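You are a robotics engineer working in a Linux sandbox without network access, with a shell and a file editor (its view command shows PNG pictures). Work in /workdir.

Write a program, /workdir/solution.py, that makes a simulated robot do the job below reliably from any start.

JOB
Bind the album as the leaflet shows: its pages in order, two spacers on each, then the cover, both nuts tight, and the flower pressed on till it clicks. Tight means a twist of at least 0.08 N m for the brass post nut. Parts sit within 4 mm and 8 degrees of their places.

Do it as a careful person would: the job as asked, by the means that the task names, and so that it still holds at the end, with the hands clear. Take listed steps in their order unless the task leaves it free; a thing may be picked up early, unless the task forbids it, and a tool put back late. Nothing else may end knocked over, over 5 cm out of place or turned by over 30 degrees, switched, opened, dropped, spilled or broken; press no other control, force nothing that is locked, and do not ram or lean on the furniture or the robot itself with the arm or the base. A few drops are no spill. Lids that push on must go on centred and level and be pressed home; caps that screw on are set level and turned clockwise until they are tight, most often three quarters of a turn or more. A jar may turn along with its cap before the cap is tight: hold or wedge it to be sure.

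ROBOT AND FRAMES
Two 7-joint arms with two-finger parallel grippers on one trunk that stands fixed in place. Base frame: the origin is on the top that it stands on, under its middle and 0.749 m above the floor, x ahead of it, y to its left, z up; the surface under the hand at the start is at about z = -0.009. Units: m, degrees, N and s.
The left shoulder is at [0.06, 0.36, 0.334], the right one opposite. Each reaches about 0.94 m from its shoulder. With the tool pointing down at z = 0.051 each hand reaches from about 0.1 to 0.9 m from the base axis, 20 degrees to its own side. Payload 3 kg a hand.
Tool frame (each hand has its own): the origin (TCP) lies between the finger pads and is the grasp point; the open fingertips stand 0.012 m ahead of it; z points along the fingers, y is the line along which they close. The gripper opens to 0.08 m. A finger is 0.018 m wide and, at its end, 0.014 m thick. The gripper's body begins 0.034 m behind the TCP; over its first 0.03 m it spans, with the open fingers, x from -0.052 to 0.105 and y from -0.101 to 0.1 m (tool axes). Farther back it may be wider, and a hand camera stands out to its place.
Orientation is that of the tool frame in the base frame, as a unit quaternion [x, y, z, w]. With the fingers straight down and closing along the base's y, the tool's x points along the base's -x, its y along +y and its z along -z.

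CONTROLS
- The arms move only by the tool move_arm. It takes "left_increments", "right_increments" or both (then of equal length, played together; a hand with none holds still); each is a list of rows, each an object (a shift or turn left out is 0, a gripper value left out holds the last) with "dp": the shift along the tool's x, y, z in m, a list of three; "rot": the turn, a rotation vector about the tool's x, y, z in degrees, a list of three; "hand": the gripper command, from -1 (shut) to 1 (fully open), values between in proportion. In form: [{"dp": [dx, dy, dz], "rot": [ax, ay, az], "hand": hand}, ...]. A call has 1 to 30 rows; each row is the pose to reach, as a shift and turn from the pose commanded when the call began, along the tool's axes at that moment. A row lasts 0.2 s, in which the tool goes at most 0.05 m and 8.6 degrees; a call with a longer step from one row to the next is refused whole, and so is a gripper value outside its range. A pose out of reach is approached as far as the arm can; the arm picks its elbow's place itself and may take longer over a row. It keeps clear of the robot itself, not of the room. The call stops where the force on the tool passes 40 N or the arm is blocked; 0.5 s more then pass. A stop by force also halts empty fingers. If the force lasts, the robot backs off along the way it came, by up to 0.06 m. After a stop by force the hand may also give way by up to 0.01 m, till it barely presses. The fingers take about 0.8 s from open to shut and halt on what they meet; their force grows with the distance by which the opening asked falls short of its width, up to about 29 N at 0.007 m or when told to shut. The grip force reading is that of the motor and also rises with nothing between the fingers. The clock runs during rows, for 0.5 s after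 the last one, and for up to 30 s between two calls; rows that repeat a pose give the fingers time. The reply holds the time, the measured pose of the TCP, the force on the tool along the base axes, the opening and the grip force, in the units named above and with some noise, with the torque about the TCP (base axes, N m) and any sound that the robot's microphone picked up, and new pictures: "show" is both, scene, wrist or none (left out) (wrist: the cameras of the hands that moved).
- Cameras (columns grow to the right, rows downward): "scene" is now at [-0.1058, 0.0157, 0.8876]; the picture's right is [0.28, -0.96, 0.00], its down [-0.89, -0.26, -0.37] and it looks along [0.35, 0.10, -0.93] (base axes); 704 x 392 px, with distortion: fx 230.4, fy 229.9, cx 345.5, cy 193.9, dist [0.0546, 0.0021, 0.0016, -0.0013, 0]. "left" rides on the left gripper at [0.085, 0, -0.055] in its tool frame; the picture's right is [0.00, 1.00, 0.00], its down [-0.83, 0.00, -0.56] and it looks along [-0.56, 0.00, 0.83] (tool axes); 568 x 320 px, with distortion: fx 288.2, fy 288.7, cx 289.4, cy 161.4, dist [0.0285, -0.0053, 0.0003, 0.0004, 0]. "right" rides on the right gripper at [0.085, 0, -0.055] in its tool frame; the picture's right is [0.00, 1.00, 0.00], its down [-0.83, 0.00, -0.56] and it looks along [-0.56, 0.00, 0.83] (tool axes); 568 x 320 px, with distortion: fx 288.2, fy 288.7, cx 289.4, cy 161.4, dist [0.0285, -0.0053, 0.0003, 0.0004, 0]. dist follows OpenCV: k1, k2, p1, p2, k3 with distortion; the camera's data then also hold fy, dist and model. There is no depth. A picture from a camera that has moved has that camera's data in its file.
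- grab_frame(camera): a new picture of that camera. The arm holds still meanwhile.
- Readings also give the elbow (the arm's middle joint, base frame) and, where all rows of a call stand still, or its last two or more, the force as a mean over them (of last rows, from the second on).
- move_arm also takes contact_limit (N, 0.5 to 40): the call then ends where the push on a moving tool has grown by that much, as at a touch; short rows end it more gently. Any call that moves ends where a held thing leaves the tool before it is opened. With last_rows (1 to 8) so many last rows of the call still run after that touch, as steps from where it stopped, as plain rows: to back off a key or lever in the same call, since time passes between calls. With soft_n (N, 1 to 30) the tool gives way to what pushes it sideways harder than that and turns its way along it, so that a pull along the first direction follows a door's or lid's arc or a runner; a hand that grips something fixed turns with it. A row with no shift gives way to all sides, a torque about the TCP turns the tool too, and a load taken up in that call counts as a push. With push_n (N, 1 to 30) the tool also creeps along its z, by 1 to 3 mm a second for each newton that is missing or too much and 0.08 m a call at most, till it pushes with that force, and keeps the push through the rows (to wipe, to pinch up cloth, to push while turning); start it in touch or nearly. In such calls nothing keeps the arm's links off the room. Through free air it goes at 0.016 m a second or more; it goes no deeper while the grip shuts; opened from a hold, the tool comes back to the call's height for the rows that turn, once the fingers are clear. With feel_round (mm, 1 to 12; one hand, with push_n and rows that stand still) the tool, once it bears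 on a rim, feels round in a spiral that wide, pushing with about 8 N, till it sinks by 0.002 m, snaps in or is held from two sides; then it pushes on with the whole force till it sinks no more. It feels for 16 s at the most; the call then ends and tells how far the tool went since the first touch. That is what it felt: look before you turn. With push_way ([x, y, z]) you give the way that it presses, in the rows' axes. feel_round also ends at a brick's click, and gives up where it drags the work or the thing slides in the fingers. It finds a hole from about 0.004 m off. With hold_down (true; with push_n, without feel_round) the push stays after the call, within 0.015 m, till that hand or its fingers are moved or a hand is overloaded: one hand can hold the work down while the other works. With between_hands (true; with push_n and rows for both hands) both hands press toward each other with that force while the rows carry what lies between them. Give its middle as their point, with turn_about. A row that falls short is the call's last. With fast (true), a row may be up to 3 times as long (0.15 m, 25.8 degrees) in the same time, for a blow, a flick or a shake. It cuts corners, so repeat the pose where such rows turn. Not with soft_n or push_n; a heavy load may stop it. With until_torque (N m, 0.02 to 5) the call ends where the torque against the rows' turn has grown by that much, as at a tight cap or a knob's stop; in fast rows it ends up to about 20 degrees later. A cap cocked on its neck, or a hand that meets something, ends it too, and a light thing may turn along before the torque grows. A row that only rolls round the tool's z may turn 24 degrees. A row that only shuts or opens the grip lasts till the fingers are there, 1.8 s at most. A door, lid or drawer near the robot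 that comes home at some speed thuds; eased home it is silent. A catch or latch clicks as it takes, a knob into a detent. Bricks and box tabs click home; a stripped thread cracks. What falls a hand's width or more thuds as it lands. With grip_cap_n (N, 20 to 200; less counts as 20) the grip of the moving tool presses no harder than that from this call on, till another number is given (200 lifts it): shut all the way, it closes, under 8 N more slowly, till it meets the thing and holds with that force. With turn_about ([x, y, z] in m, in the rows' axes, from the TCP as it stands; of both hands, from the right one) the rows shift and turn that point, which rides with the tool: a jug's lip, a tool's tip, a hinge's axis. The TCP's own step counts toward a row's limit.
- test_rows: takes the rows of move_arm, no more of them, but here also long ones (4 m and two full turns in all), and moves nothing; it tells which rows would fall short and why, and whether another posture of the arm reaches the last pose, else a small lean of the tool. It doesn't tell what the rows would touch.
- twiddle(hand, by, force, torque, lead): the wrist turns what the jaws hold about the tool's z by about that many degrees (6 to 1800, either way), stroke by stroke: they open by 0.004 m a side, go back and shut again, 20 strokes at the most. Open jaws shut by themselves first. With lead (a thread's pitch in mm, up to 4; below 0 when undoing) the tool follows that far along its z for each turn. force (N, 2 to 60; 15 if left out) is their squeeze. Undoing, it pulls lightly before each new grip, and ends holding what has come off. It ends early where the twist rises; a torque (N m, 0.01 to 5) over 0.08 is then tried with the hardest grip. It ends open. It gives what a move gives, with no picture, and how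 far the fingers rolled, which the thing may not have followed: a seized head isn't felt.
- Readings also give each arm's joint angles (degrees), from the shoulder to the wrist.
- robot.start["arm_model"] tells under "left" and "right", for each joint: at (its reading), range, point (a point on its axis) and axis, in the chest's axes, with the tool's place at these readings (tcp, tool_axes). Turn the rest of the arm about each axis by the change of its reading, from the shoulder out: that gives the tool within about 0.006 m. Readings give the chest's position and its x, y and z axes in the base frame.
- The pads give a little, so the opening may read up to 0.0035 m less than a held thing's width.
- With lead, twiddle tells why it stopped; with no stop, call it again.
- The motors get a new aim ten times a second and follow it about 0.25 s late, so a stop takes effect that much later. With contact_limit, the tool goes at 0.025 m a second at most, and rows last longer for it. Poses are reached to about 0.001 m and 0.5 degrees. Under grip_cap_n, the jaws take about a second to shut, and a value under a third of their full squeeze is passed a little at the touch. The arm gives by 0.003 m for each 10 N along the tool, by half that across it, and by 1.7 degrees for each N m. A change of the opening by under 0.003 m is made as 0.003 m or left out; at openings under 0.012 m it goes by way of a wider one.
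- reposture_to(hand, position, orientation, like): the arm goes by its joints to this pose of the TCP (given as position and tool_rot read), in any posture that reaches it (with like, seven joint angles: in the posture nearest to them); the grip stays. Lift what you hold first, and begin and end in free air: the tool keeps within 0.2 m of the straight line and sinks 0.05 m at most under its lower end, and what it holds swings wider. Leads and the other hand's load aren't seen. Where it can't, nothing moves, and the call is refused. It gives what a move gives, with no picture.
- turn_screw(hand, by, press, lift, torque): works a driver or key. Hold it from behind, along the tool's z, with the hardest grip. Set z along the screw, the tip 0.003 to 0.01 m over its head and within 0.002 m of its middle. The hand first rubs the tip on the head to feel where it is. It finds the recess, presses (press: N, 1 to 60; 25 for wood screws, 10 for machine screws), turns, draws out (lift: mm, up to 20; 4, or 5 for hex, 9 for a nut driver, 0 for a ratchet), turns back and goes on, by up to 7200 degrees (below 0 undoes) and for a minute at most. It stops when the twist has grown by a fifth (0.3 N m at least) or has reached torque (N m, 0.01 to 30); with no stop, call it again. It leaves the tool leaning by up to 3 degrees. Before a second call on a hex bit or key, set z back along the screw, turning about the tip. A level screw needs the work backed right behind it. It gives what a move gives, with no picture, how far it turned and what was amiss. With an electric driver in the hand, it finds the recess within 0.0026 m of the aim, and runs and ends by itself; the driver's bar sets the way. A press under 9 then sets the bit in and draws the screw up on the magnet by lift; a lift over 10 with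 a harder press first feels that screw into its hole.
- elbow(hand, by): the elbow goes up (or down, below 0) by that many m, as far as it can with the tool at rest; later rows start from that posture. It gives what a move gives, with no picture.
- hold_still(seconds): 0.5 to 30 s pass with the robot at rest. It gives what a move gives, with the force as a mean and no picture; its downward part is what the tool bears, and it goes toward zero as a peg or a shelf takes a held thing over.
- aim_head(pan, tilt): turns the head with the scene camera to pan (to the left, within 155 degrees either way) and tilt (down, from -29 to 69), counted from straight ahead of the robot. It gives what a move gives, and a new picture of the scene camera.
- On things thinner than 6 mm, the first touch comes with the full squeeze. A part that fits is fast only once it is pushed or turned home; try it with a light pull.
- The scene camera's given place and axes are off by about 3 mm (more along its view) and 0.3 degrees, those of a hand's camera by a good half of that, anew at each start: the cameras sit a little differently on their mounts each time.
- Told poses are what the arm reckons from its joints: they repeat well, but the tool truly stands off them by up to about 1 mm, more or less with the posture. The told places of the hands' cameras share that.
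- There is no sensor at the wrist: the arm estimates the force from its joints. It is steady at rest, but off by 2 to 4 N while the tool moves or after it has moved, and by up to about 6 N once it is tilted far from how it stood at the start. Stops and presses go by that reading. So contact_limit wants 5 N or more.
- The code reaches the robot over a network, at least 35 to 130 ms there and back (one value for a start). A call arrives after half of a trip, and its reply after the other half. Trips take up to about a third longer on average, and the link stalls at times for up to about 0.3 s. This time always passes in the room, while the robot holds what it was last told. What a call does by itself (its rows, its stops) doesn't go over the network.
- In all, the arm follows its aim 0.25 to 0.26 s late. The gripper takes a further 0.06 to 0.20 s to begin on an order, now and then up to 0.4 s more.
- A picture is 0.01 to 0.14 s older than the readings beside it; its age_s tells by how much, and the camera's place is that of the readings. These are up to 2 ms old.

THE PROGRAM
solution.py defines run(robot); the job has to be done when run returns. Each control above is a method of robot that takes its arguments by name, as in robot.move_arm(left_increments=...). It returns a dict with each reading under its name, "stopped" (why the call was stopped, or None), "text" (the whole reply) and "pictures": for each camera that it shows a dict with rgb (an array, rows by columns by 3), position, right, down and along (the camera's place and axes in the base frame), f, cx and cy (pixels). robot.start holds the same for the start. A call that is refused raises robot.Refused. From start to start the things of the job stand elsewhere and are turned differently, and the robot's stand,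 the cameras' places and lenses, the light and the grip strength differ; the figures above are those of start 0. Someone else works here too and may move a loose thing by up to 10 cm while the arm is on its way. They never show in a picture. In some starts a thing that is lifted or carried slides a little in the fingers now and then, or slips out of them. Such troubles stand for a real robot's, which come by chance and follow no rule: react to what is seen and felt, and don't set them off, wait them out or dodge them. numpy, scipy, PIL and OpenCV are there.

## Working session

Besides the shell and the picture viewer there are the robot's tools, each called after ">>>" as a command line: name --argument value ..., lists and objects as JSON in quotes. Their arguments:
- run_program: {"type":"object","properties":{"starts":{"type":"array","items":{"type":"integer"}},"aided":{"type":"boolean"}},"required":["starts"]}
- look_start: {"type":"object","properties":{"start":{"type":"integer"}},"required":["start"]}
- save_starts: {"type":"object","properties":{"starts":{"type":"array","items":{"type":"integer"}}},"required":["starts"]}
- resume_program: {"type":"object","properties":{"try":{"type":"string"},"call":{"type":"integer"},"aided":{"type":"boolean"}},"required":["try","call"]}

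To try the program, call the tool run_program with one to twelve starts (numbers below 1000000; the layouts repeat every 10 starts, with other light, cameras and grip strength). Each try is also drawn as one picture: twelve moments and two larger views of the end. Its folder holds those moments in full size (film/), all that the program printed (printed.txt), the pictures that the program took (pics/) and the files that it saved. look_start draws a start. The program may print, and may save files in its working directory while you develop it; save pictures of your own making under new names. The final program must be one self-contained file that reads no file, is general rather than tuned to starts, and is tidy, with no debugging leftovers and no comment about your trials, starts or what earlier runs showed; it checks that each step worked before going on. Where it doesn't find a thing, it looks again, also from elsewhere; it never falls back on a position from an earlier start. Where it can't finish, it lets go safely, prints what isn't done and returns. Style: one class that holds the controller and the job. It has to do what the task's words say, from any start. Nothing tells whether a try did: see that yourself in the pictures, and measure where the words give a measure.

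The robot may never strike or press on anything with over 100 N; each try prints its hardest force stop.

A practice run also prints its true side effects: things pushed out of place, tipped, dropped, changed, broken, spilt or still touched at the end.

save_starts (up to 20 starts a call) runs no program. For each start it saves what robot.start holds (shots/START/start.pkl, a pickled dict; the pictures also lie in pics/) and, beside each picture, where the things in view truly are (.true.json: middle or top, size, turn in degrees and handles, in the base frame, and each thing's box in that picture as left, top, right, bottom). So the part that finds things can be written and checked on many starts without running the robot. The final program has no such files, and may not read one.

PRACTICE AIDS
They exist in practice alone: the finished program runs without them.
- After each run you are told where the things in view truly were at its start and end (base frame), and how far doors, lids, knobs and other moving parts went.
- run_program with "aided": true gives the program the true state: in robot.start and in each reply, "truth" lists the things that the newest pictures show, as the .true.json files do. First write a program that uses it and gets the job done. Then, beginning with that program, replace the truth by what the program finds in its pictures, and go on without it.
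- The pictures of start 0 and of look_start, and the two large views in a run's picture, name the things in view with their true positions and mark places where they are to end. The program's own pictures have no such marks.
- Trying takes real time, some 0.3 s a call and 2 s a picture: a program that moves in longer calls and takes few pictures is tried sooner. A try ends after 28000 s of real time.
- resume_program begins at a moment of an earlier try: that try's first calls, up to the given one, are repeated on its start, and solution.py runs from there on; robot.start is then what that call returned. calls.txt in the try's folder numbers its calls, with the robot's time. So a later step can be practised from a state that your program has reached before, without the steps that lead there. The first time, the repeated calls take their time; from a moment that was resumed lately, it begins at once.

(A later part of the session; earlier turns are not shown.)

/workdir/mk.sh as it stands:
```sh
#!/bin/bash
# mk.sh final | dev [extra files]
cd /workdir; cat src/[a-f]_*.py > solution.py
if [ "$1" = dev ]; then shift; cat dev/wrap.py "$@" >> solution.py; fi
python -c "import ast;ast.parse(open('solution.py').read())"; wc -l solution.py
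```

```bash
cd /workdir; sed -n 600,840p src/f_job.py; cat dev/wrap.py
```

```text
            self.pile = pile
            if (not later or later.hold.ahead) and (way := self.choose(thing.kind, [thing.pose])):
                self.pick(way)
                self.set_down()

    def deliveries(self, kind, place):
        """For each hand that can, its best way to put a part in its place; the best of them first."""
        seats = [turned(shifted(self.board, place), turn) for turn in SEAT_TURNS[kind]]
        ways = sorted((way for hand in HANDS for seat in seats if (way := self.way_to(make_hold(hand, kind), seat))),
                      key=lambda way: way.cost)
        if not ways:
            raise RuntimeError('no arm reaches its place')
        return ways[:1] + [way for way in ways if way.hold.hand != ways[0].hold.hand and way.cost < ways[0].cost + 1.5][:1]

    def listed(self, kind):
        return [thing.pose for thing in self.things if thing.kind == kind]

    def likely(self, kind):
        """The poses of the sure things of a kind, and of those on the album, which can't wait till the end."""
        return [thing.pose for thing in self.things
                if thing.kind == kind and (thing.score > SURE or thing.pose[2] > self.table + 0.002)]

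    def candidates(self, kind):
        """Groups of poses of things of a kind, in the order to take them.

        First come those on sheets, then those beside the growing album, and unsure ones last."""
        likely = self.likely(kind)
        return ([pose for pose in likely if self.is_on_sheet(pose) or distance_to(self.album(), pose[:3]) < 0.002],
                [pose for pose in likely if distance_to(self.album(), pose[:3]) < 0.06], likely, self.listed(kind))

    def lay_ready(self, kind, wanted):
        """The way to take a thing of this kind with one of the wanted holds; it is laid elsewhere first if need be."""
        way = next(filter(None, (self.choose(kind, poses, wanted) for poses in self.candidates(kind))), None)
        if not way:
            raise RuntimeError(f'no {kind} is within reach')
        if any(way.hold is hold for hold in wanted):
            return way
        self.pick(way)
        return self.set_down(wanted)

    def tip_over(self, kind):
        """Gives a dropped part a quarter turn: from upside down onto its edge, and from there onto a face."""
        def holds(one):
            leans = TIPPING_LEANS[:1] if one in UPTURNED else (0, -15)
            turns = (0, 180) if one == 'edgewise spacer' else (0,)
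            return [make_hold(hand, one, turn, lean) for hand in HANDS for turn in turns for lean in leans]

        result = f'edgewise {part_of(kind)}' if kind in UPTURNED else part_of(kind)
        self.pick(self.lay_ready(kind, holds(kind)))
        self.hold = make_hold(self.hold.hand, result, 0, TIPPING_LEANS[1])
        self.hold.grip[0] = tool_axes(0, TIPPING_LEANS[1])[0, 2] * (FINGERTIP + TIP_ROOM)
        self.set_down(holds(result))
        if result in EDGEWISE:
            self.tip_over(result)

    def take_stock(self):
        """Lists the loose parts, sets upright those that have tipped over and clears the album's sides."""
        for _ in range(3):
            self.survey()
            if not self.touches:
                self.feel_table()
            needed = self.steps[self.done][1]
            last_resort = None if self.likely(needed) else needed
            tipped = [kind for kind in EDGEWISE + UPTURNED
                      if self.choose(kind, self.listed(kind) if part_of(kind) == last_resort else self.likely(kind))]
            if not tipped:
                break
            self.tip_over(tipped[0])
        self.clear_album()

    def fetch(self, kind, deliveries):
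        """Gets a thing of this kind into a hand and brings it over its place; returns the delivery that was used."""
        way = self.lay_ready(kind, [delivery.hold for delivery in deliveries])
        if kind in SHEETS:
            self.measure_board(way.hold.hand)
        self.pick(way)
        self.brought = True
        delivery = next(one for one in deliveries if one.hold is way.hold)
        self.go_to(delivery)
        return delivery

    # ------------------------------------------------------------------------ binding

    def aim_at(self, delivery, place):
        """The pose at which the held part just meets the tips of the posts or the stud that it goes on."""
        hand, kind = self.hold.hand, self.hold.kind
        if kind in SHEETS:
            self.check_hold(self.look(hand))
            return raised(self.board, POST_TOP)
        views = self.look_twice(hand)
        self.check_hold(views[-1])
        top, free = (COVER_FACE + STUD_HEIGHT, STUD_HEIGHT) if kind == 'flower' else (POST_TOP, self.free_post_length())
        tip = find_pins(views, shifted(self.board, np.r_[place[:2], top]), [up(0)], free)
        return level(np.r_[tip[:2], self.table + top], delivery.pose[3])

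    def set_on(self, aim):
        """Lowers the held part gently at a pose, until it bears on something or is well below it."""
        for height in (0.012, 0.007, 0.003):  # each step corrects the last
            self.carry(raised(aim, height), step=0.008)
        self.carry(raised(aim, -0.0065), step=0.001, contact_limit=TOUCH)

    def depth_below(self, aim):
        """How far below a pose the holes of the held part have got."""
        hold = self.hold
        self.check_hold(self.look(hold.hand))
        position, axes = self.tool(hold.hand)
        hole = on(hold.grip, HOLES.mean(0) * (hold.kind in SHEETS))
        return aim[2] - (position + axes @ tool_axes(0).T @ hole)[2]

    def thread(self, delivery, place):
        """Lowers the held sheet or spacer over the posts and lets it go."""
        hold, top = self.hold, self.aim_at(delivery, place)
        for miss in SEARCH:
            self.set_on(shifted(top, miss))
            if self.depth_below(top) > 0.004:
                break
            self.glide(hold.hand, self.tool(hold.hand)[0] + up(0.012))
        else:
            raise RuntimeError('it does not go over the post')
        lowest = max(tool_for(hold, shifted(self.board, place))[0][2], top[2] - (0.038 if hold.kind in SHEETS else PALM - 0.003))
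        self.glide(hold.hand, np.r_[self.tool(hold.hand)[0][:2], lowest], step=0.004, contact_limit=2 * TOUCH)
        self.let_go()

    def turn_nut(self, hold, angle):
        """Turns a nut clockwise and lets go of it. Tells whether it has come tight."""
        stopped = self.command('twiddle', hand=hold.hand, by=angle, lead=THREAD_PITCH, torque=TIGHT)
        self.open_for(hold)
        return 'twist' in (stopped or '')

    def start_nut(self, delivery, place):
        """Sets the held nut on its post and gives it a first turn."""
        self.set_on(self.aim_at(delivery, place))
        hold, self.hold = self.hold, None
        self.turn_nut(hold, 300)
        self.rise(hold.hand)

    def tighten_nut(self, delivery, pose):
        """Takes the started nut anew, in its very middle, and turns it until it is tight."""
        hold = delivery.hold
        self.open_for(hold)
        position, axes = tool_for(hold, raised(pose, TIP_ROOM))
        self.glide(hold.hand, position + up(0.015), axes)
        self.glide(hold.hand, position, axes, step=0.004, contact_limit=TOUCH + 2)
        if not any(self.turn_nut(hold, 1800) for _ in range(4)):
            raise RuntimeError('it does not come tight')
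        self.rise(hold.hand)
        if self.find_seated(delivery, 0) is None:
            raise RuntimeError('it is not down on the cover')

    def set_flower(self, delivery, place):
        """Sets the held flower on the stud, which is looked for anew after a miss, since the cover has some play."""
        hand, self.clicked = self.hold.hand, False
        for miss in SEARCH[:7]:
            aim = shifted(self.aim_at(delivery, place), miss * 0.7)
            self.set_on(aim)
            if self.clicked or self.depth_below(aim) > 0.002:
                return self.let_go()
            self.rise(hand)
        raise RuntimeError('it does not go on the stud')

    def press_flower(self, delivery, pose):
        """Presses the flower home with the shut fingers, unless it has clicked already."""
        hand = delivery.hold.hand
        if not self.clicked:
            self.set_gap(hand, 0)
            top = pose[:3] + up(SIZE['flower'][2] + FINGERTIP)
            self.glide(hand, top + up(0.004), step=0.008)
            self.glide(hand, top - up(0.02), step=0.0008, contact_limit=PRESS + self.setbacks)
            self.rise(hand)
        if not self.clicked:
            raise RuntimeError('it has not clicked')

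    def add(self, kind, place):
        """Puts a part in its place, sees that it is there and makes it fast."""
        put, fasten = {'nut': (self.start_nut, self.tighten_nut),
                       'flower': (self.set_flower, self.press_flower)}.get(kind, (self.thread, None))
        rise = POST_TOP - COVER_FACE if kind == 'nut' else 0
        delivery = self.deliveries(kind, place)[0]
        pose = self.find_seated(delivery, rise) if self.in_doubt and self.brought else None
        if pose is None:
            self.brought = False
            if kind == 'spacer' and self.setbacks % 3 == 2 and not self.choose(kind, self.likely(kind)):
                self.feel_for_spacer()
            if self.in_doubt:
                self.take_stock()
            delivery = self.fetch(kind, self.deliveries(kind, place))
            delivery.pose = turned(shifted(self.board, place), delivery.pose[3] - self.board[3])
            put(delivery, place)
            pose = self.find_seated(delivery, rise)
            if pose is None:
                raise RuntimeError('it is not in its place')
        if fasten:
            fasten(delivery, pose)
        if kind in SHEETS:
            self.pile = place[2] + SIZE[kind][2]
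        self.done += 1

    def free_hands(self):
        """Lifts both hands clear of the work and lays down what is held."""
        for hand in HANDS:
            self.rise(hand)
        if self.hold:
            self.set_down()

    def get_ready(self):
        if not self.flaws:
            self.unfold()
        self.take_stock()

    def withdraw(self):
        for hand in HANDS:
            self.park(hand)

    def persist(self, name, action, *arguments):
        """Tries an action, each time with free hands, and tells whether it worked."""
        self.in_doubt = self.brought = False
        for self.setbacks in range(TRIES):
            try:
                self.free_hands()
                action(*arguments)
                return True
            except (RuntimeError, self.robot.Refused) as trouble:
                print(f'Trouble with {name}: {trouble}')
                self.in_doubt |= self.hold is None
        return False

    def bind(self):
        if self.persist('the first look', self.get_ready):
            for name, kind, place in self.steps:
                if not self.persist(name, self.add, kind, place):
                    break
        if not self.persist('clearing the hands', self.withdraw) and self.hold:
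            hand = self.hold.hand
            self.glide(hand, self.tool(hand)[0] - up(HOVER), step=0.004, contact_limit=TOUCH)
            self.let_go()
        left = [name for name, _, _ in self.steps[self.done:]]
        print('Not done: ' + ', '.join(left) if left else 'The album is bound.')


def run(robot):
    AlbumBinder(robot).bind()


# ======================= dev only
import time as _time, traceback as _tb, pickle as _pk, builtins as _bi
_log = open('log.txt', 'w')
np.set_printoptions(suppress=True, linewidth=220, precision=4, legacy='1.25')
def L(*a): _bi.print(*a, file=_log, flush=True)
def print(*a): L('PRINT', *a); _bi.print(*[str(x)[:80] for x in a])
def mm(p): return np.r_[np.asarray(p[:3]) * 1000, p[3:]].round(2)
_fit, _judge = fit, judge
_verbose = [False]
def fit(views, kind, outline, pose, spread):
    p, s = _fit(views, kind, outline, pose, spread)
    if _verbose[0]: L('   fit', kind, mm(p), 'd', mm(p - pose), 'sup %.2f/%.2f vis %.2f med %.2f' % (support(s, .1), support(s, .4), np.isfinite(s).mean(), np.nanmedian(s) if np.isfinite(s).any() else 0))
    return p, s
def judge(*a, **k):
    r = _judge(*a, **k)
    if _verbose[0]: L('   judge', a[1], '%.2f' % r[1])
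    return r
class Spy:
    def __init__(s, robot): s.r = robot; s.n = 0; s.start = robot.start; s.Refused = robot.Refused
    def __getattr__(s, name):
        def call(**k):
            s.n += 1
            h = k.get('hand') or k.get('camera') or ('left' if 'left_increments' in k else 'right')
            try: r = getattr(s.r, name)(**k)
            except s.Refused as e: L(f'  #{s.n} REFUSED', name, h, np.round(k.get('like', [])), np.round(k.get('position', []), 3), e); raise
            if name in ('grab_frame', 'test_rows'): L(f'  #{s.n}', name, h); return r
            ex = {a: b for a, b in k.items() if a not in ('hand', 'position', 'orientation', 'like') and 'increments' not in a}
            rows = k.get(h + '_increments')
            if rows: ex['n'] = len(rows); ex.update({a: (np.array(b) * (1000 if a == 'dp' else 1)).round(1).tolist() for a, b in rows[-1].items()})
            other = [l for l in r['text'].split('\n') if not l.startswith(('stops so far', 'time', 'left_', 'right_', 'chest', 'head', 'left joints', 'right joints'))]
            L(f'  #{s.n}', name, h, ex, 't', r['time'], (np.array(r[h + '_position']) * 1000).round(1), 'F', r[h + '_force'], 'T', r[h + '_wrist_torque'][2], 'gap', r[h + '_finger_gap'], 'q', np.round(r[h + '_joint angles']).astype(int), ('TEXT ' + ' | '.join(other)) if other else '', ('STOP ' + r['stopped']) if r['stopped'] else '')
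            return r
        return call
class Dev(AlbumBinder):
    def survey(s):
        _verbose[0] = False; L('SURVEY begins'); s.t0 = _time.process_time(); AlbumBinder.survey(s)
        _verbose[0] = True
        L('SURVEY cpu %.1f' % (_time.process_time() - s.t0), 'table', s.table, 'board', mm(s.board), {h: np.r_[e * 1000, c].round(3) for h, (e, c) in s.flaws.items()})
        for t in s.things: L('    thing', t.kind, mm(t.pose), '%.2f' % t.score)
    def save(s):
        _pk.dump({k: v for k, v in vars(s).items() if k not in ('robot', 'reading', 'first_look')}, open(f'state_{s.robot.n}.pkl', 'wb'))
def _trace(name):
    f = getattr(Dev, name)
    def g(s, *a, **k):
        def show(x):
            if hasattr(x, 'joints'): return f'{x.hold.hand} {x.hold.kind} turn {x.hold.turn} lean {x.hold.lean} {mm(x.pose)} cost {x.cost:.2f}'
            return mm(x) if isinstance(x, np.ndarray) else x if isinstance(x, (str, float, int)) else ''
        L(name.upper(), *[show(x) for x in a], f'[call {s.robot.n} t {s.reading["time"]} cpu {_time.process_time():.0f}]')
        if name == 'add': s.save()
        r = f(s, *a, **k)
        if isinstance(r, (float, bool, np.bool_)) or name == 'find_seated' and r is None: L('  ', name, '->', r)
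        return r
    setattr(Dev, name, g)
for _n in dir(Dev):
    if _n in ('add', 'pick', 'set_down', 'set_on', 'find_seated', 'examine', 'measure_board', 'let_go', 'tighten_nut', 'press_flower', 'tip_over', 'depth_below', 'feel_for_spacer', 'feel_table', 'drag_out'): _trace(_n)
def run(robot):
    d = Dev(Spy(robot))
    try:
        if 'experiment' in globals(): _verbose[0] = True; experiment(d)
        else: d.bind()
    except Exception: L(_tb.format_exc()); _bi.print(_tb.format_exc()[-300:])
    L('END', d.reading['time'], _time.process_time())
```

```bash
cd /workdir; ./mk.sh dev; cd dev; (OMP_NUM_THREADS=1 timeout 560 python mock.py 0 1 6 > /tmp/m1.txt 2>&1 &) ; OMP_NUM_THREADS=1 timeout 560 python mock.py 2 5 8 > /tmp/m2.txt 2>&1; sleep 20; tail -n 12 /tmp/m1.txt | cut -c1-200; tail -n 12 /tmp/m2.txt | cut -c1-200
```

```text
1655 solution.py
The album is bound.
L 0 cpu 54 rep 108 pin:l(0.0) spa:r(0.0) spa:r(1.6) yel:l288/55(1.5) > yel:l(0.0) spa:r(0.0) spa:r(0.0) gre:l(1.0) spa:r(0.0) spa:r(0.0) blu:l240/46(0.3) > blu:l(0.0) spa:r(0.0) spa:r/-15(0.5) > spa:r
The album is bound.
L 1 cpu 56 rep 114 spa:r(0.7) > pin:l(0.0) spa:l(0.0) spa:r(0.1) yel:l(0.0) spa:l(1.5) spa:r(0.0) gre:r(0.0) > gre:l(0.0) spa:r(0.8) spa:r/28(0.1) > spa:l(0.0) blu:r210/-15(0.1) > blu:l(0.0) spa:r/28(
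The album is bound.
L 6 cpu 74 rep 86 spa:l(1.8) > pin:l270(0.0) > pin:l(0.0) spa:l(1.9) spa:l/28(2.9) > spa:l(0.0) yel:l216/52(0.5) > yel:l(0.0) spa:l(0.0) spa:l(0.0) gre:l(0.0) spa:l(0.0) spa:r(0.0) > spa:l(0.0) blu:l(
The album is bound.
L 2 cpu 47 rep 105 spa:r(0.9) > pin:l(0.9) spa:r(0.0) spa:r(0.0) yel:l/28(0.4) > yel:l(0.0) spa:r(0.1) spa:r(0.0) gre:l(0.2) spa:r(0.1) spa:r(0.0) blu:l60/28(0.4) > blu:l(0.0) spa:r(0.0) spa:r(2.7) or
The album is bound.
L 5 cpu 69 rep 84 spa:r(0.6) > pin:l(0.0) spa:l(0.0) spa:l(0.0) yel:l(0.0) spa:l(0.0) spa:r(0.0) gre:l(0.5) spa:l(2.2) spa:r/15(0.0) > spa:r(0.0) blu:l/38(0.3) > blu:l(0.0) spa:l/-15(0.5) > spa:l(0.0)
The album is bound.
L 8 cpu 81 rep 102 pin:l(0.0) spa:l(0.1) spa:l(0.2) yel:l(2.0) spa:l(0.8) spa:l(0.8) gre:r180/15(0.2) > gre:l(0.1) spa:l(1.6) spa:r/28(0.1) > spa:r(0.0) blu:l(0.0) spa:r/38(0.1) > spa:r(0.0) spa:r/38(
```

>>> run_program --starts '[120,121,122,123,124,125,126,127,128,129,132,136]'

```text
start 120: the program ran to its end; ended at 1462 s after 876 calls; force stops 0; side effects: none; picture: runs/037_start120/film.png
truly, at the start (base frame, m): pink album page middle [0.278, 0.577, -0.004], turned 65.0 degrees; brown spacer middle [0.421, -0.13, -0.005], turned -53.0 degrees; yellow album page middle [0.06, 0.2, -0.004], turned -101.0 degrees; brown spacer middle [0.14, 0.038, -0.005], turned -141.0 degrees; brown spacer middle [0.378, 0.125, -0.005], turned 160.0 degrees; green album page middle [0.327, -0.25, -0.004], turned -69.0 degrees; brown spacer middle [0.467, -0.258, -0.005], turned -125.0 degrees; brown spacer middle [0.278, -0.091, -0.005], turned -110.0 degrees; brown spacer middle [0.541, -0.113, -0.005], turned 91.0 degrees; orange album page middle [0.331, 0.295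, -0.004], turned 100.0 degrees; brown spacer middle [0.124, -0.103, -0.005], turned -141.0 degrees; brown spacer middle [0.202, -0.288, -0.005], turned 111.0 degrees; teal front cover middle [0.367, -0.029, -0.004], turned 85.0 degrees; brass post nut middle [0.225, -0.165, -0.004], turned 142.0 degrees; brass post nut middle [0.224, -0.049, -0.004], turned -3.0 degrees; white flower middle [0.246, 0.01, -0.005], turned 154.0 degrees
truly, at the end (base frame, m): pink album page middle [0.255, 0.134, 0.005], turned -84.0 degrees; yellow album page middle [0.256, 0.134, 0.015], turned -83.0 degrees; green album page middle [0.256, 0.134, 0.025], turned -83.0 degrees; blue album page middle [0.256, 0.134, 0.035], turned -83.0 degrees; orange album page middle [0.257, 0.135, 0.045], turned -83.0 degrees; teal front cover middle [0.257, 0.135, 0.056], turned -83.0 degrees; brass post nut middle [0.224, 0.183, 0.061], turned -175.0 degrees; brass post nut middle [0.276, 0.189, 0.061], turned -163.0 degrees; white flower middle [0.242, 0.093, 0.058], turned -143.0 degrees; white glazed frame middle [0.333, -0.574, -0.003], turned -83.0 degrees; teal shadow case middle [0.361, -0.83, 0.021], turned -84.0 degrees
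Trouble with the near spacer on the pink page: the spacer is no longer where it 
The album is bound.

start 121: the program ran to its end; ended at 1445 s after 849 calls; force stops 0; side effects: none; picture: runs/037_start121/film.png
truly, at the start (base frame, m): pink album page middle [0.557, 0.224, -0.002], turned 154.0 degrees; brown spacer middle [0.251, 0.052, -0.003], turned -9.0 degrees; yellow album page middle [0.369, 0.123, -0.002], turned -73.0 degrees; brown spacer middle [0.205, -0.224, -0.003], turned 19.0 degrees; green album page middle [0.463, -0.444, -0.002], turned 105.0 degrees; brown spacer middle [0.445, -0.11, -0.003], turned 9.0 degrees; brown spacer middle [0.493, -0.331, -0.003], turned -4.0 degrees; blue album page middle [0.283, 0.328, -0.002], turned -62.0 degrees; brown spacer middle [0.278, -0.198, -0.003], turned -152.0 degrees; brown spacer middle [0.368, -0.482, -0.003], turned -176.0 degrees; orange album page middle [0.2, -0.021, -0.002], turned -2.0 degrees; brown spacer middle [0.37, -0.162, -0.003], turned -33.0 degrees; teal front cover middle [0.37, -0.267, -0.001], turned -116.0 degrees; brass post nut middle [0.242, -0.31, -0.001], turned 106.0 degrees; brass post nut middle [0.165, -0.1, -0.001], turned -136.0 degrees; white flower middle [0.272, -0.464, -0.002], turned -106.0 degrees
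truly, at the end (base frame, m): pink album page middle [0.343, -0.065, 0.007], turned -93.0 degrees; brown spacer middle [0.321, -0.012, 0.038], turned -24.0 degrees; yellow album page middle [0.344, -0.065, 0.017], turned -94.0 degrees; brown spacer middle [0.321, -0.012, 0.028], turned -138.0 degrees; green album page middle [0.343, -0.066, 0.027], turned -94.0 degrees; blue album page middle [0.343, -0.066, 0.037], turned -94.0 degrees; brown spacer middle [0.373, -0.015, 0.028], turned 93.0 degrees; orange album page middle [0.344, -0.066, 0.047], turned -94.0 degrees; brown spacer middle [0.373, -0.015, 0.038], turned -38.0 degrees; teal front cover middle [0.345, -0.066, 0.058], turned -93.0 degrees; brass post nut middle [0.321, -0.012, 0.063], turned -19.0 degrees; brass post nut middle [0.373, -0.016, 0.063], turned -99.0 degrees; white flower middle [0.323, -0.105, 0.06], turned -34.0 degrees; brass corner cap middle [0.275, -0.621, -0.001], turned -94.0 degrees; brass corner cap middle [0.33, -0.625, -0.001], turned -94.0 degrees; white glazed frame middle [0.295, -0.777, -0.001], turned -93.0 degrees
Trouble with the blue page: the blue is no longer where it was
The album is bound.

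start 122: the program ran to its end; ended at 1296 s after 769 calls; force stops 1, the hardest at 40 N; side effects: none; picture: runs/037_start122/film.png
truly, at the start (base frame, m): pink album page middle [0.419, 0.423, 0.001], turned -133.0 degrees; brown spacer middle [0.43, 0.162, 0.0], turned -176.0 degrees; yellow album page middle [0.252, 0.336, 0.001], turned 9.0 degrees; green album page middle [0.35, -0.273, 0.001], turned 141.0 degrees; blue album page middle [0.256, 0.47, 0.001], turned 90.0 degrees; brown spacer middle [0.226, -0.028, 0.0], turned -66.0 degrees; orange album page middle [0.11, 0.179, 0.001], turned -126.0 degrees; teal front cover middle [0.372, -0.012, 0.001], turned -83.0 degrees; brass post nut middle [0.338, -0.129, 0.001], turned 97.0 degrees; brass post nut middle [0.222, -0.208, 0.001], turned 45.0 degrees; white flower middle [0.225, -0.267, 0.0], turned -166.0 degrees; album leaflet middle [0.565, 0.097, 0.128], turned -87.0 degrees; teal back board middle [0.318, 0.17, 0.033], turned -89.0 degrees
truly, at the end (base frame, m): pink album page middle [0.318, 0.171, 0.01], turned -88.0 degrees; yellow album page middle [0.319, 0.17, 0.02], turned -88.0 degrees; green album page middle [0.321, 0.17, 0.03], turned -87.0 degrees; blue album page middle [0.32, 0.17, 0.04], turned -88.0 degrees; orange album page middle [0.319, 0.17, 0.05], turned -88.0 degrees; teal front cover middle [0.32, 0.17, 0.06], turned -87.0 degrees; brass post nut middle [0.343, 0.223, 0.065], turned -45.0 degrees; brass post nut middle [0.291, 0.222, 0.065], turned -70.0 degrees; white flower middle [0.302, 0.129, 0.063], turned 32.0 degrees; teal shadow case middle [0.343, -0.8, 0.026], turned -89.0 degrees; white glazed frame middle [0.337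, -0.542, 0.002], turned -88.0 degrees
The album is bound.

start 123: the program ran to its end; ended at 1933 s after 1113 calls; force stops 0; side effects: none; picture: runs/037_start123/film.png
truly, at the start (base frame, m): pink album page middle [0.495, 0.648, 0.0], turned 13.0 degrees; yellow album page middle [0.239, 0.438, 0.0], turned 19.0 degrees; green album page middle [0.401, -0.19, 0.0], turned 13.0 degrees; brown spacer middle [0.259, -0.106, -0.001], turned -160.0 degrees; blue album page middle [0.303, 0.666, 0.0], turned 18.0 degrees; brown spacer middle [0.294, -0.13, -0.001], turned 29.0 degrees; orange album page middle [0.445, 0.448, 0.0], turned -93.0 degrees; brown spacer middle [0.438, 0.163, -0.001], turned -104.0 degrees; teal front cover middle [0.354, 0.063, 0.001], turned 61.0 degrees; brass post nut middle [0.209, -0.126, 0.001], turned 34.0 degrees; brass post nut middle [0.257, -0.171, 0.001], turned 96.0 degrees; white flower middle [0.149, -0.251, 0.0], turned -100.0 degrees; album leaflet middle [0.595, 0.229, 0.128], turned -94.0 degrees; teal back board middle [0.341, 0.248, 0.033], turned -96.0 degrees; brass corner cap middle [0.358, -0.315, 0.001], turned -96.0 degrees
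truly, at the end (base frame, m): pink album page middle [0.341, 0.25, 0.009], turned -97.0 degrees; yellow album page middle [0.342, 0.249, 0.019], turned -96.0 degrees; green album page middle [0.343, 0.249, 0.029], turned -96.0 degrees; blue album page middle [0.342, 0.249, 0.04], turned -97.0 degrees; orange album page middle [0.342, 0.249, 0.05], turned -97.0 degrees; teal front cover middle [0.354, 0.063, 0.001], turned 61.0 degrees; brass post nut middle [0.209, -0.126, 0.001], turned 34.0 degrees; brass post nut middle [0.257, -0.171, 0.001], turned 96.0 degrees; white flower middle [0.149, -0.251, 0.0], turned -100.0 degrees; teal shadow case middle [0.232, -0.715, 0.025], turned -96.0 degrees; shadow box leaflet middle [0.475, -0.743, 0.128], turned -96.0 degrees; white glazed frame middle [0.261, -0.459, 0.001], turned -95.0 degrees
Trouble with the near spacer on the green page: the spacer is no longer where it
Trouble with the near spacer on the orange page: no spacer is within reach
Trouble with the near spacer on the orange page: no spacer is within reach
Trouble with the near spacer on the orange page: the fingers met something above
Trouble with the near spacer on the orange page: no spacer is within reach
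Trouble with the near spacer on the orange page: no spacer is within reach
Trouble with the near spacer on the orange page: the fingers met something above
Trouble with the near spacer on the orange page: no spacer is within reach
Trouble with the near spacer on the orange page: the fingers did not get the edg
Trouble with the near spacer on the orange page: no spacer is within reach
Trouble with the near spacer on the orange page: no spacer is within reach
Not done: the near spacer on the orange page, the cover, the far nut, the near n

start 124: the program ran to its end; ended at 1471 s after 844 calls; force stops 0; side effects: none; picture: runs/037_start124/film.png
truly, at the start (base frame, m): pink album page middle [0.521, 0.648, -0.005], turned -137.0 degrees; brown spacer middle [0.376, 0.374, -0.006], turned 11.0 degrees; brown spacer middle [0.193, 0.076, -0.006], turned 57.0 degrees; brown spacer middle [0.286, -0.02, -0.006], turned -108.0 degrees; brown spacer middle [0.207, 0.182, -0.006], turned 156.0 degrees; green album page middle [0.537, -0.149, -0.005], turned 161.0 degrees; brown spacer middle [0.27, 0.135, -0.006], turned 59.0 degrees; brown spacer middle [0.165, 0.176, -0.006], turned -76.0 degrees; brown spacer middle [0.3, 0.089, -0.006], turned 24.0 degrees; orange album page middle [0.341, 0.494, -0.005], turned -88.0 degrees; brown spacer middle [0.235, 0.28, -0.006], turned 53.0 degrees; brown spacer middle [0.28, -0.059, -0.006], turned -169.0 degrees; teal front cover middle [0.392, 0.031, -0.004], turned -81.0 degrees; brass post nut middle [0.136, -0.179, -0.004], turned 79.0 degrees; brass post nut middle [0.184, 0.302, -0.004], turned 5.0 degrees; white flower middle [0.34, -0.249, -0.005], turned 49.0 degrees
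truly, at the end (base frame, m): pink album page middle [0.352, 0.243, 0.004], turned -89.0 degrees; yellow album page middle [0.352, 0.243, 0.014], turned -89.0 degrees; green album page middle [0.352, 0.243, 0.024], turned -88.0 degrees; blue album page middle [0.353, 0.243, 0.034], turned -89.0 degrees; orange album page middle [0.353, 0.244, 0.044], turned -88.0 degrees; teal front cover middle [0.353, 0.243, 0.055], turned -89.0 degrees; brass post nut middle [0.377, 0.295, 0.06], turned 108.0 degrees; brass post nut middle [0.325, 0.295, 0.06], turned -7.0 degrees; white flower middle [0.334, 0.203, 0.057], turned -149.0 degrees; teal shadow case middle [0.353, -0.727, 0.02], turned -90.0 degrees; white glazed frame middle [0.353, -0.469, -0.004], turned -89.0 degrees
Trouble with the pink page: the pink is no longer where it was
The album is bound.

start 125: the program ran to its end; ended at 1476 s after 884 calls; force stops 1, the hardest at 40 N; side effects: none; picture: runs/037_start125/film.png
truly, at the start (base frame, m): pink album page middle [0.451, 0.35, -0.001], turned 75.0 degrees; brown spacer middle [0.127, -0.195, -0.002], turned -159.0 degrees; brown spacer middle [0.461, -0.023, -0.002], turned 10.0 degrees; yellow album page middle [0.284, 0.134, -0.001], turned -85.0 degrees; brown spacer middle [0.1, -0.035, -0.002], turned 95.0 degrees; brown spacer middle [0.318, -0.302, -0.002], turned 142.0 degrees; green album page middle [0.434, -0.38, -0.001], turned 105.0 degrees; brown spacer middle [0.325, -0.409, -0.002], turned 6.0 degrees; blue album page middle [0.261, 0.414, -0.001], turned 33.0 degrees; brown spacer middle [0.178, -0.206, -0.002], turned 160.0 degrees; brown spacer middle [0.211, -0.109, -0.002], turned 148.0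 degrees; orange album page middle [0.419, 0.132, -0.001], turned -92.0 degrees; brown spacer middle [0.435, -0.202, -0.002], turned -30.0 degrees; brown spacer middle [0.299, -0.174, -0.002], turned -77.0 degrees; teal front cover middle [0.203, -0.01, 0.0], turned 1.0 degrees; brass post nut middle [0.373, -0.277, 0.0], turned 84.0 degrees
truly, at the end (base frame, m): pink album page middle [0.348, -0.047, 0.008], turned -89.0 degrees; yellow album page middle [0.348, -0.047, 0.018], turned -90.0 degrees; green album page middle [0.348, -0.047, 0.028], turned -90.0 degrees; blue album page middle [0.348, -0.047, 0.038], turned -90.0 degrees; orange album page middle [0.349, -0.047, 0.048], turned -89.0 degrees; teal front cover middle [0.348, -0.047, 0.059], turned -90.0 degrees; brass post nut middle [0.374, 0.005, 0.064], turned 93.0 degrees; brass post nut middle [0.322, 0.005, 0.064], turned 12.0 degrees; white flower middle [0.329, -0.087, 0.061], turned -151.0 degrees; brass corner cap middle [0.257, -0.604, 0.0], turned -91.0 degrees; brass corner cap middle [0.312, -0.604, 0.0], turned -91.0 degrees; white glazed frame middle [0.34, -0.759, 0.0], turned -90.0 degrees; brass corner cap middle [0.367, -0.605, 0.0], turned -91.0 degrees; brass corner cap middle [0.422, -0.605, 0.0], turned -91.0 degrees; pink ink cube middle [0.002, 0.701, 0.005], turned -96.0 degrees; ink caddy leaflet middle [0.464, 0.922, 0.127], turned -91.0 degrees
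Trouble with the yellow page: the yellow is no longer where it was
Trouble with the flower: the flower has slid in the fingers
The album is bound.

start 126: the program ran to its end; ended at 1424 s after 864 calls; force stops 0; side effects: none; picture: runs/037_start126/film.png
truly, at the start (base frame, m): pink album page middle [0.414, 0.601, -0.003], turned -153.0 degrees; green album page middle [0.421, -0.052, -0.003], turned 177.0 degrees; blue album page middle [0.277, 0.776, -0.003], turned -113.0 degrees; brown spacer middle [0.447, 0.43, -0.004], turned 45.0 degrees; teal front cover middle [0.429, 0.228, -0.003], turned -87.0 degrees; brass post nut middle [0.162, 0.004, -0.003], turned 67.0 degrees; brass post nut middle [0.561, 0.127, -0.003], turned 37.0 degrees; white flower middle [0.392, 0.094, -0.004], turned 15.0 degrees; album leaflet middle [0.601, 0.463, 0.125], turned -92.0 degrees; teal back board middle [0.366, 0.434, 0.029], turned -92.0 degrees; brass corner cap middle [0.432, -0.126, -0.003], turned -92.0 degrees; brass corner cap middle [0.377, -0.125, -0.003], turned -92.0 degrees
truly, at the end (base frame, m): pink album page middle [0.366, 0.433, 0.006], turned -92.0 degrees; yellow album page middle [0.366, 0.433, 0.016], turned -91.0 degrees; green album page middle [0.366, 0.433, 0.026], turned -91.0 degrees; blue album page middle [0.366, 0.434, 0.036], turned -92.0 degrees; orange album page middle [0.366, 0.433, 0.046], turned -92.0 degrees; brown spacer middle [0.393, 0.484, 0.047], turned 25.0 degrees; teal front cover middle [0.429, 0.228, -0.003], turned -87.0 degrees; brass post nut middle [0.162, 0.004, -0.003], turned 67.0 degrees; brass post nut middle [0.561, 0.127, -0.003], turned 37.0 degrees; white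 flower middle [0.392, 0.094, -0.004], turned 15.0 degrees; long white divider middle [0.23, -0.783, 0.006], turned -92.0 degrees; short pink divider middle [0.264, -0.784, 0.006], turned -92.0 degrees; divider holder middle [0.281, -0.784, -0.003], turned -92.0 degrees; teal shadow case middle [0.341, -0.536, 0.022], turned -92.0 degrees
Trouble with the near spacer on the orange page: no spacer is within reach
Trouble with the near spacer on the orange page: no spacer is within reach
Trouble with the near spacer on the orange page: the fingers met something above
Trouble with the near spacer on the orange page: no spacer is within reach
Trouble with the near spacer on the orange page: no spacer is within reach
Trouble with the near spacer on the orange page: the fingers met something above
Trouble with the near spacer on the orange page: no spacer is within reach
Trouble with the near spacer on the orange page: no spacer is within reach
Trouble with the near spacer on the orange page: the fingers met something above
Trouble with the near spacer on the orange page: no spacer is within reach
Not done: the near spacer on the orange page, the cover, the far nut, the near n

start 127: the program ran to its end; ended at 966 s after 507 calls; force stops 0; side effects: none; picture: runs/037_start127/film.png
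truly, at the start (base frame, m): pink album page middle [0.447, 0.544, 0.005], turned -55.0 degrees; yellow album page middle [0.24, 0.325, 0.005], turned -170.0 degrees; green album page middle [0.412, -0.256, 0.005], turned -158.0 degrees; brown spacer middle [0.109, -0.064, 0.004], turned -154.0 degrees; brown spacer middle [0.088, -0.187, 0.004], turned 95.0 degrees; orange album page middle [0.185, 0.151, 0.005], turned 105.0 degrees; brown spacer middle [0.298, -0.234, 0.004], turned -7.0 degrees; teal front cover middle [0.371, -0.011, 0.005], turned -95.0 degrees; brass post nut middle [0.274, -0.039, 0.005], turned -18.0 degrees; brass post nut middle [0.255, -0.101, 0.005], turned -100.0 degrees; white flower middle [0.182, 0.047, 0.004], turned 36.0 degrees; album leaflet middle [0.591, 0.193, 0.132], turned -84.0 degrees; teal back board middle [0.326, 0.149, 0.037], turned -87.0 degrees
truly, at the end (base frame, m): pink album page middle [0.326, 0.15, 0.014], turned -87.0 degrees; yellow album page middle [0.24, 0.325, 0.005], turned -170.0 degrees; green album page middle [0.412, -0.256, 0.005], turned -158.0 degrees; blue album page middle [0.162, 0.476, 0.005], turned 18.0 degrees; orange album page middle [0.185, 0.151, 0.005], turned 105.0 degrees; teal front cover middle [0.371, -0.011, 0.005], turned -95.0 degrees; brass post nut middle [0.274, -0.039, 0.005], turned -18.0 degrees; brass post nut middle [0.255, -0.101, 0.005], turned -100.0 degrees; white flower middle [0.182, 0.047, 0.004], turned 36.0 degrees; white glazed frame middle [0.367, -0.562, 0.006], turned -86.0 degrees; teal shadow case middle [0.383, -0.819, 0.03], turned -87.0 degrees; blue ink refill middle [0.056, 0.814, 0.03], turned -82.0 degrees; oak ink caddy middle [0.174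, 0.887, 0.011], turned -87.0 degrees
Trouble with the near spacer on the pink page: the spacer is no longer where it 
Trouble with the yellow page: no yellow is within reach
Trouble with the yellow page: no yellow is within reach
Trouble with the yellow page: no yellow is within reach
Trouble with the yellow page: no yellow is within reach
Trouble with the yellow page: no yellow is within reach
Trouble with the yellow page: no yellow is within reach
Trouble with the yellow page: no yellow is within reach
Trouble with the yellow page: no yellow is within reach
Trouble with the yellow page: no yellow is within reach
Trouble with the yellow page: no yellow is within reach
Not done: the yellow page, the far spacer on the yellow page, the near spacer on

start 128: the program ran to its end; ended at 1754 s after 1020 calls; force stops 0; side effects: none; picture: runs/037_start128/film.png
truly, at the start (base frame, m): pink album page middle [0.482, 0.176, 0.004], turned 55.0 degrees; yellow album page middle [0.072, -0.156, 0.004], turned 3.0 degrees; brown spacer middle [0.454, -0.084, 0.003], turned -22.0 degrees; brown spacer middle [0.482, -0.16, 0.003], turned -119.0 degrees; green album page middle [0.383, -0.48, 0.004], turned 155.0 degrees; blue album page middle [0.259, 0.082, 0.004], turned 1.0 degrees; orange album page middle [0.279, 0.288, 0.004], turned 153.0 degrees; brown spacer middle [0.49, -0.209, 0.003], turned 86.0 degrees; teal front cover middle [0.36, -0.328, 0.004], turned -9.0 degrees; white flower middle [0.393, -0.624, 0.003], turned -59.0 degrees; album leaflet middle [0.615, -0.165, 0.131], turned -88.0 degrees; teal back board middle [0.342, -0.152, 0.036], turned -88.0 degrees
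truly, at the end (base frame, m): pink album page middle [0.342, -0.153, 0.013], turned -88.0 degrees; yellow album page middle [0.343, -0.153, 0.023], turned -88.0 degrees; green album page middle [0.343, -0.153, 0.033], turned -87.0 degrees; blue album page middle [0.343, -0.153, 0.043], turned -87.0 degrees; orange album page middle [0.344, -0.152, 0.053], turned -87.0 degrees; teal front cover middle [0.344, -0.152, 0.063], turned -87.0 degrees; brass post nut middle [0.367, -0.1, 0.068], turned 166.0 degrees; brass post nut middle [0.315, -0.101, 0.068], turned -27.0 degrees; white flower middle [0.326, -0.193, 0.066], turned -84.0 degrees; ink caddy leaflet middle [0.417, 0.821, 0.131], turned -88.0 degrees; brass corner cap middle [0.277, -0.713, 0.004], turned -88.0 degrees; brass corner cap middle [0.332, -0.711, 0.004], turned -88.0 degrees; brass corner cap middle [0.387, -0.709, 0.004], turned -88.0 degrees; brass corner cap middle [0.442, -0.707, 0.004], turned -88.0 degrees; white glazed frame middle [0.367, -0.864, 0.005], turned -87.0 degrees
Trouble with the orange page: the orange slipped out of the fingers
Trouble with the far nut: the nut slipped out of the fingers
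Trouble with the far nut: the nut has slid in the fingers
The album is bound.

start 129: the program ran to its end; ended at 1567 s after 896 calls; force stops 2, the hardest at 40 N; side effects: none; picture: runs/037_start129/film.png
truly, at the start (base frame, m): pink album page middle [0.487, 0.185, -0.001], turned -21.0 degrees; brown spacer middle [0.252, 0.048, -0.002], turned 8.0 degrees; yellow album page middle [0.13, -0.061, -0.001], turned 1.0 degrees; brown spacer middle [0.178, -0.228, -0.002], turned 123.0 degrees; brown spacer middle [0.231, -0.298, -0.002], turned 153.0 degrees; green album page middle [0.549, -0.513, -0.001], turned 72.0 degrees; brown spacer middle [0.311, -0.29, -0.002], turned 136.0 degrees; brown spacer middle [0.363, -0.519, -0.002], turned 175.0 degrees; blue album page middle [0.199, 0.121, -0.001], turned -169.0 degrees; orange album page middle [0.368, 0.017, -0.001], turned 73.0 degrees; brown spacer middle [0.231, -0.11, -0.002], turned -74.0 degrees; brown spacer middle [0.414, -0.155, -0.002], turned 172.0 degrees; teal front cover middle [0.392, -0.357, -0.001], turned -88.0 degrees; brass post nut middle [0.276, -0.351, -0.001], turned 29.0 degrees; brass post nut middle [0.505, -0.379, -0.001], turned -111.0 degrees; album leaflet middle [0.567, -0.116, 0.126], turned -89.0 degrees
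truly, at the end (base frame, m): pink album page middle [0.324, -0.176, 0.008], turned -85.0 degrees; yellow album page middle [0.324, -0.176, 0.018], turned -85.0 degrees; green album page middle [0.324, -0.176, 0.028], turned -85.0 degrees; blue album page middle [0.325, -0.176, 0.038], turned -85.0 degrees; orange album page middle [0.325, -0.176, 0.048], turned -85.0 degrees; teal front cover middle [0.325, -0.176, 0.059], turned -85.0 degrees; brass post nut middle [0.294, -0.126, 0.064], turned 113.0 degrees; brass post nut middle [0.345, -0.122, 0.064], turned -74.0 degrees; white flower middle [0.309, -0.217, 0.061], turned -147.0 degrees; ink caddy leaflet middle [0.367, 0.799, 0.126], turned -86.0 degrees; brass corner cap middle [0.274, -0.738, -0.001], turned -86.0 degrees; brass corner cap middle [0.329, -0.735, -0.001], turned -86.0 degrees; brass corner cap middle [0.384, -0.731, -0.001], turned -86.0 degrees; brass corner cap middle [0.439, -0.727, -0.001], turned -86.0 degrees
Trouble with the far spacer on the pink page: the spacer is no longer where it w
The album is bound.

start 132: the program ran to its end; ended at 1427 s after 852 calls; force stops 0; side effects: none; picture: runs/037_start132/film.png
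truly, at the start (base frame, m): pink album page middle [0.419, 0.423, 0.0], turned -133.0 degrees; brown spacer middle [0.43, 0.162, -0.001], turned -176.0 degrees; brown spacer middle [0.427, -0.118, -0.001], turned -143.0 degrees; yellow album page middle [0.252, 0.336, 0.0], turned 9.0 degrees; brown spacer middle [0.279, 0.036, -0.001], turned 86.0 degrees; brown spacer middle [0.246, -0.062, -0.001], turned 82.0 degrees; green album page middle [0.351, -0.273, 0.0], turned 141.0 degrees; brown spacer middle [0.134, 0.038, -0.001], turned -64.0 degrees; brown spacer middle [0.258, -0.157, -0.001], turned 113.0 degrees; blue album page middle [0.256, 0.47, 0.0], turned 90.0 degrees; brown spacer middle [0.166, 0.077, -0.001], turned -111.0 degrees; brown spacer middle [0.226, -0.028, -0.001], turned -66.0 degrees; orange album page middle [0.11, 0.179, 0.0], turned -126.0 degrees; brown spacer middle [0.463, -0.166, -0.001], turned 27.0 degrees; teal front cover middle [0.372, -0.012, 0.001], turned -83.0 degrees; brass post nut middle [0.338, -0.129, 0.001], turned 97.0 degrees
truly, at the end (base frame, m): pink album page middle [0.32, 0.171, 0.009], turned -88.0 degrees; yellow album page middle [0.321, 0.171, 0.019], turned -87.0 degrees; green album page middle [0.321, 0.171, 0.029], turned -87.0 degrees; blue album page middle [0.32, 0.171, 0.04], turned -88.0 degrees; orange album page middle [0.321, 0.171, 0.05], turned -87.0 degrees; teal front cover middle [0.321, 0.171, 0.06], turned -87.0 degrees; brass post nut middle [0.344, 0.223, 0.065], turned -40.0 degrees; brass post nut middle [0.292, 0.222, 0.065], turned -74.0 degrees; white flower middle [0.303, 0.13, 0.063], turned -149.0 degrees; teal shadow case middle [0.343, -0.8, 0.026], turned -89.0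 degrees; white glazed frame middle [0.337, -0.542, 0.001], turned -88.0 degrees
Trouble with the yellow page: the yellow is no longer where it was
The album is bound.

start 136: the program ran to its end; ended at 1535 s after 927 calls; force stops 1, the hardest at 48 N; side effects: none; picture: runs/037_start136/film.png
truly, at the start (base frame, m): pink album page middle [0.414, 0.601, -0.004], turned -153.0 degrees; brown spacer middle [0.384, 0.331, -0.005], turned -46.0 degrees; brown spacer middle [0.344, 0.124, -0.005], turned -153.0 degrees; green album page middle [0.421, -0.052, -0.004], turned 177.0 degrees; brown spacer middle [0.345, 0.296, -0.005], turned 135.0 degrees; blue album page middle [0.277, 0.776, -0.004], turned -113.0 degrees; brown spacer middle [0.299, 0.093, -0.005], turned -163.0 degrees; brown spacer middle [0.447, 0.43, -0.005], turned 45.0 degrees; orange album page middle [0.207, 0.606, -0.004], turned 3.0 degrees; brown spacer middle [0.262, 0.199, -0.005], turned 20.0 degrees; teal front cover middle [0.429, 0.228, -0.003], turned -87.0 degrees; brass post nut middle [0.162, 0.004, -0.003], turned 67.0 degrees; brass post nut middle [0.561, 0.127, -0.003], turned 37.0 degrees; white flower middle [0.392, 0.094, -0.004], turned 15.0 degrees; teal back board middle [0.366, 0.434, 0.028], turned -92.0 degrees; album leaflet middle [0.601, 0.463, 0.124], turned -92.0 degrees
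truly, at the end (base frame, m): pink album page middle [0.365, 0.434, 0.005], turned -92.0 degrees; yellow album page middle [0.366, 0.435, 0.015], turned -92.0 degrees; green album page middle [0.365, 0.435, 0.025], turned -92.0 degrees; blue album page middle [0.365, 0.435, 0.035], turned -92.0 degrees; orange album page middle [0.365, 0.435, 0.045], turned -92.0 degrees; brown spacer middle [0.394, 0.485, 0.046], turned -175.0 degrees; teal front cover middle [0.429, 0.228, -0.003], turned -87.0 degrees; brass post nut middle [0.187, -0.056, -0.003], turned 80.0 degrees; brass post nut middle [0.561, 0.127, -0.003], turned 37.0 degrees; white flower middle [0.392, 0.094, -0.004], turned 15.0 degrees; long white divider middle [0.23, -0.783, 0.005], turned -92.0 degrees; short pink divider middle [0.264, -0.784, 0.005], turned -92.0 degrees; divider holder middle [0.281, -0.784, -0.003], turned -92.0 degrees; teal shadow case middle [0.341, -0.536, 0.021], turned -92.0 degrees
Trouble with the pink page: the pink is no longer where it was
Trouble with the pink page: the edgewise nut is no longer where it was
Trouble with the near spacer on the orange page: no spacer is within reach
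Trouble with the near spacer on the orange page: no spacer is within reach
Trouble with the near spacer on the orange page: the fingers met something above
Trouble with the near spacer on the orange page: no spacer is within reach
Trouble with the near spacer on the orange page: the edgewise spacer is no longe
Trouble with the near spacer on the orange page: the fingers met something above
Trouble with the near spacer on the orange page: no spacer is within reach
Trouble with the near spacer on the orange page: no spacer is within reach
Trouble with the near spacer on the orange page: the fingers met something above
Trouble with the near spacer on the orange page: no spacer is within reach
Not done: the near spacer on the orange page, the cover, the far nut, the near n
```

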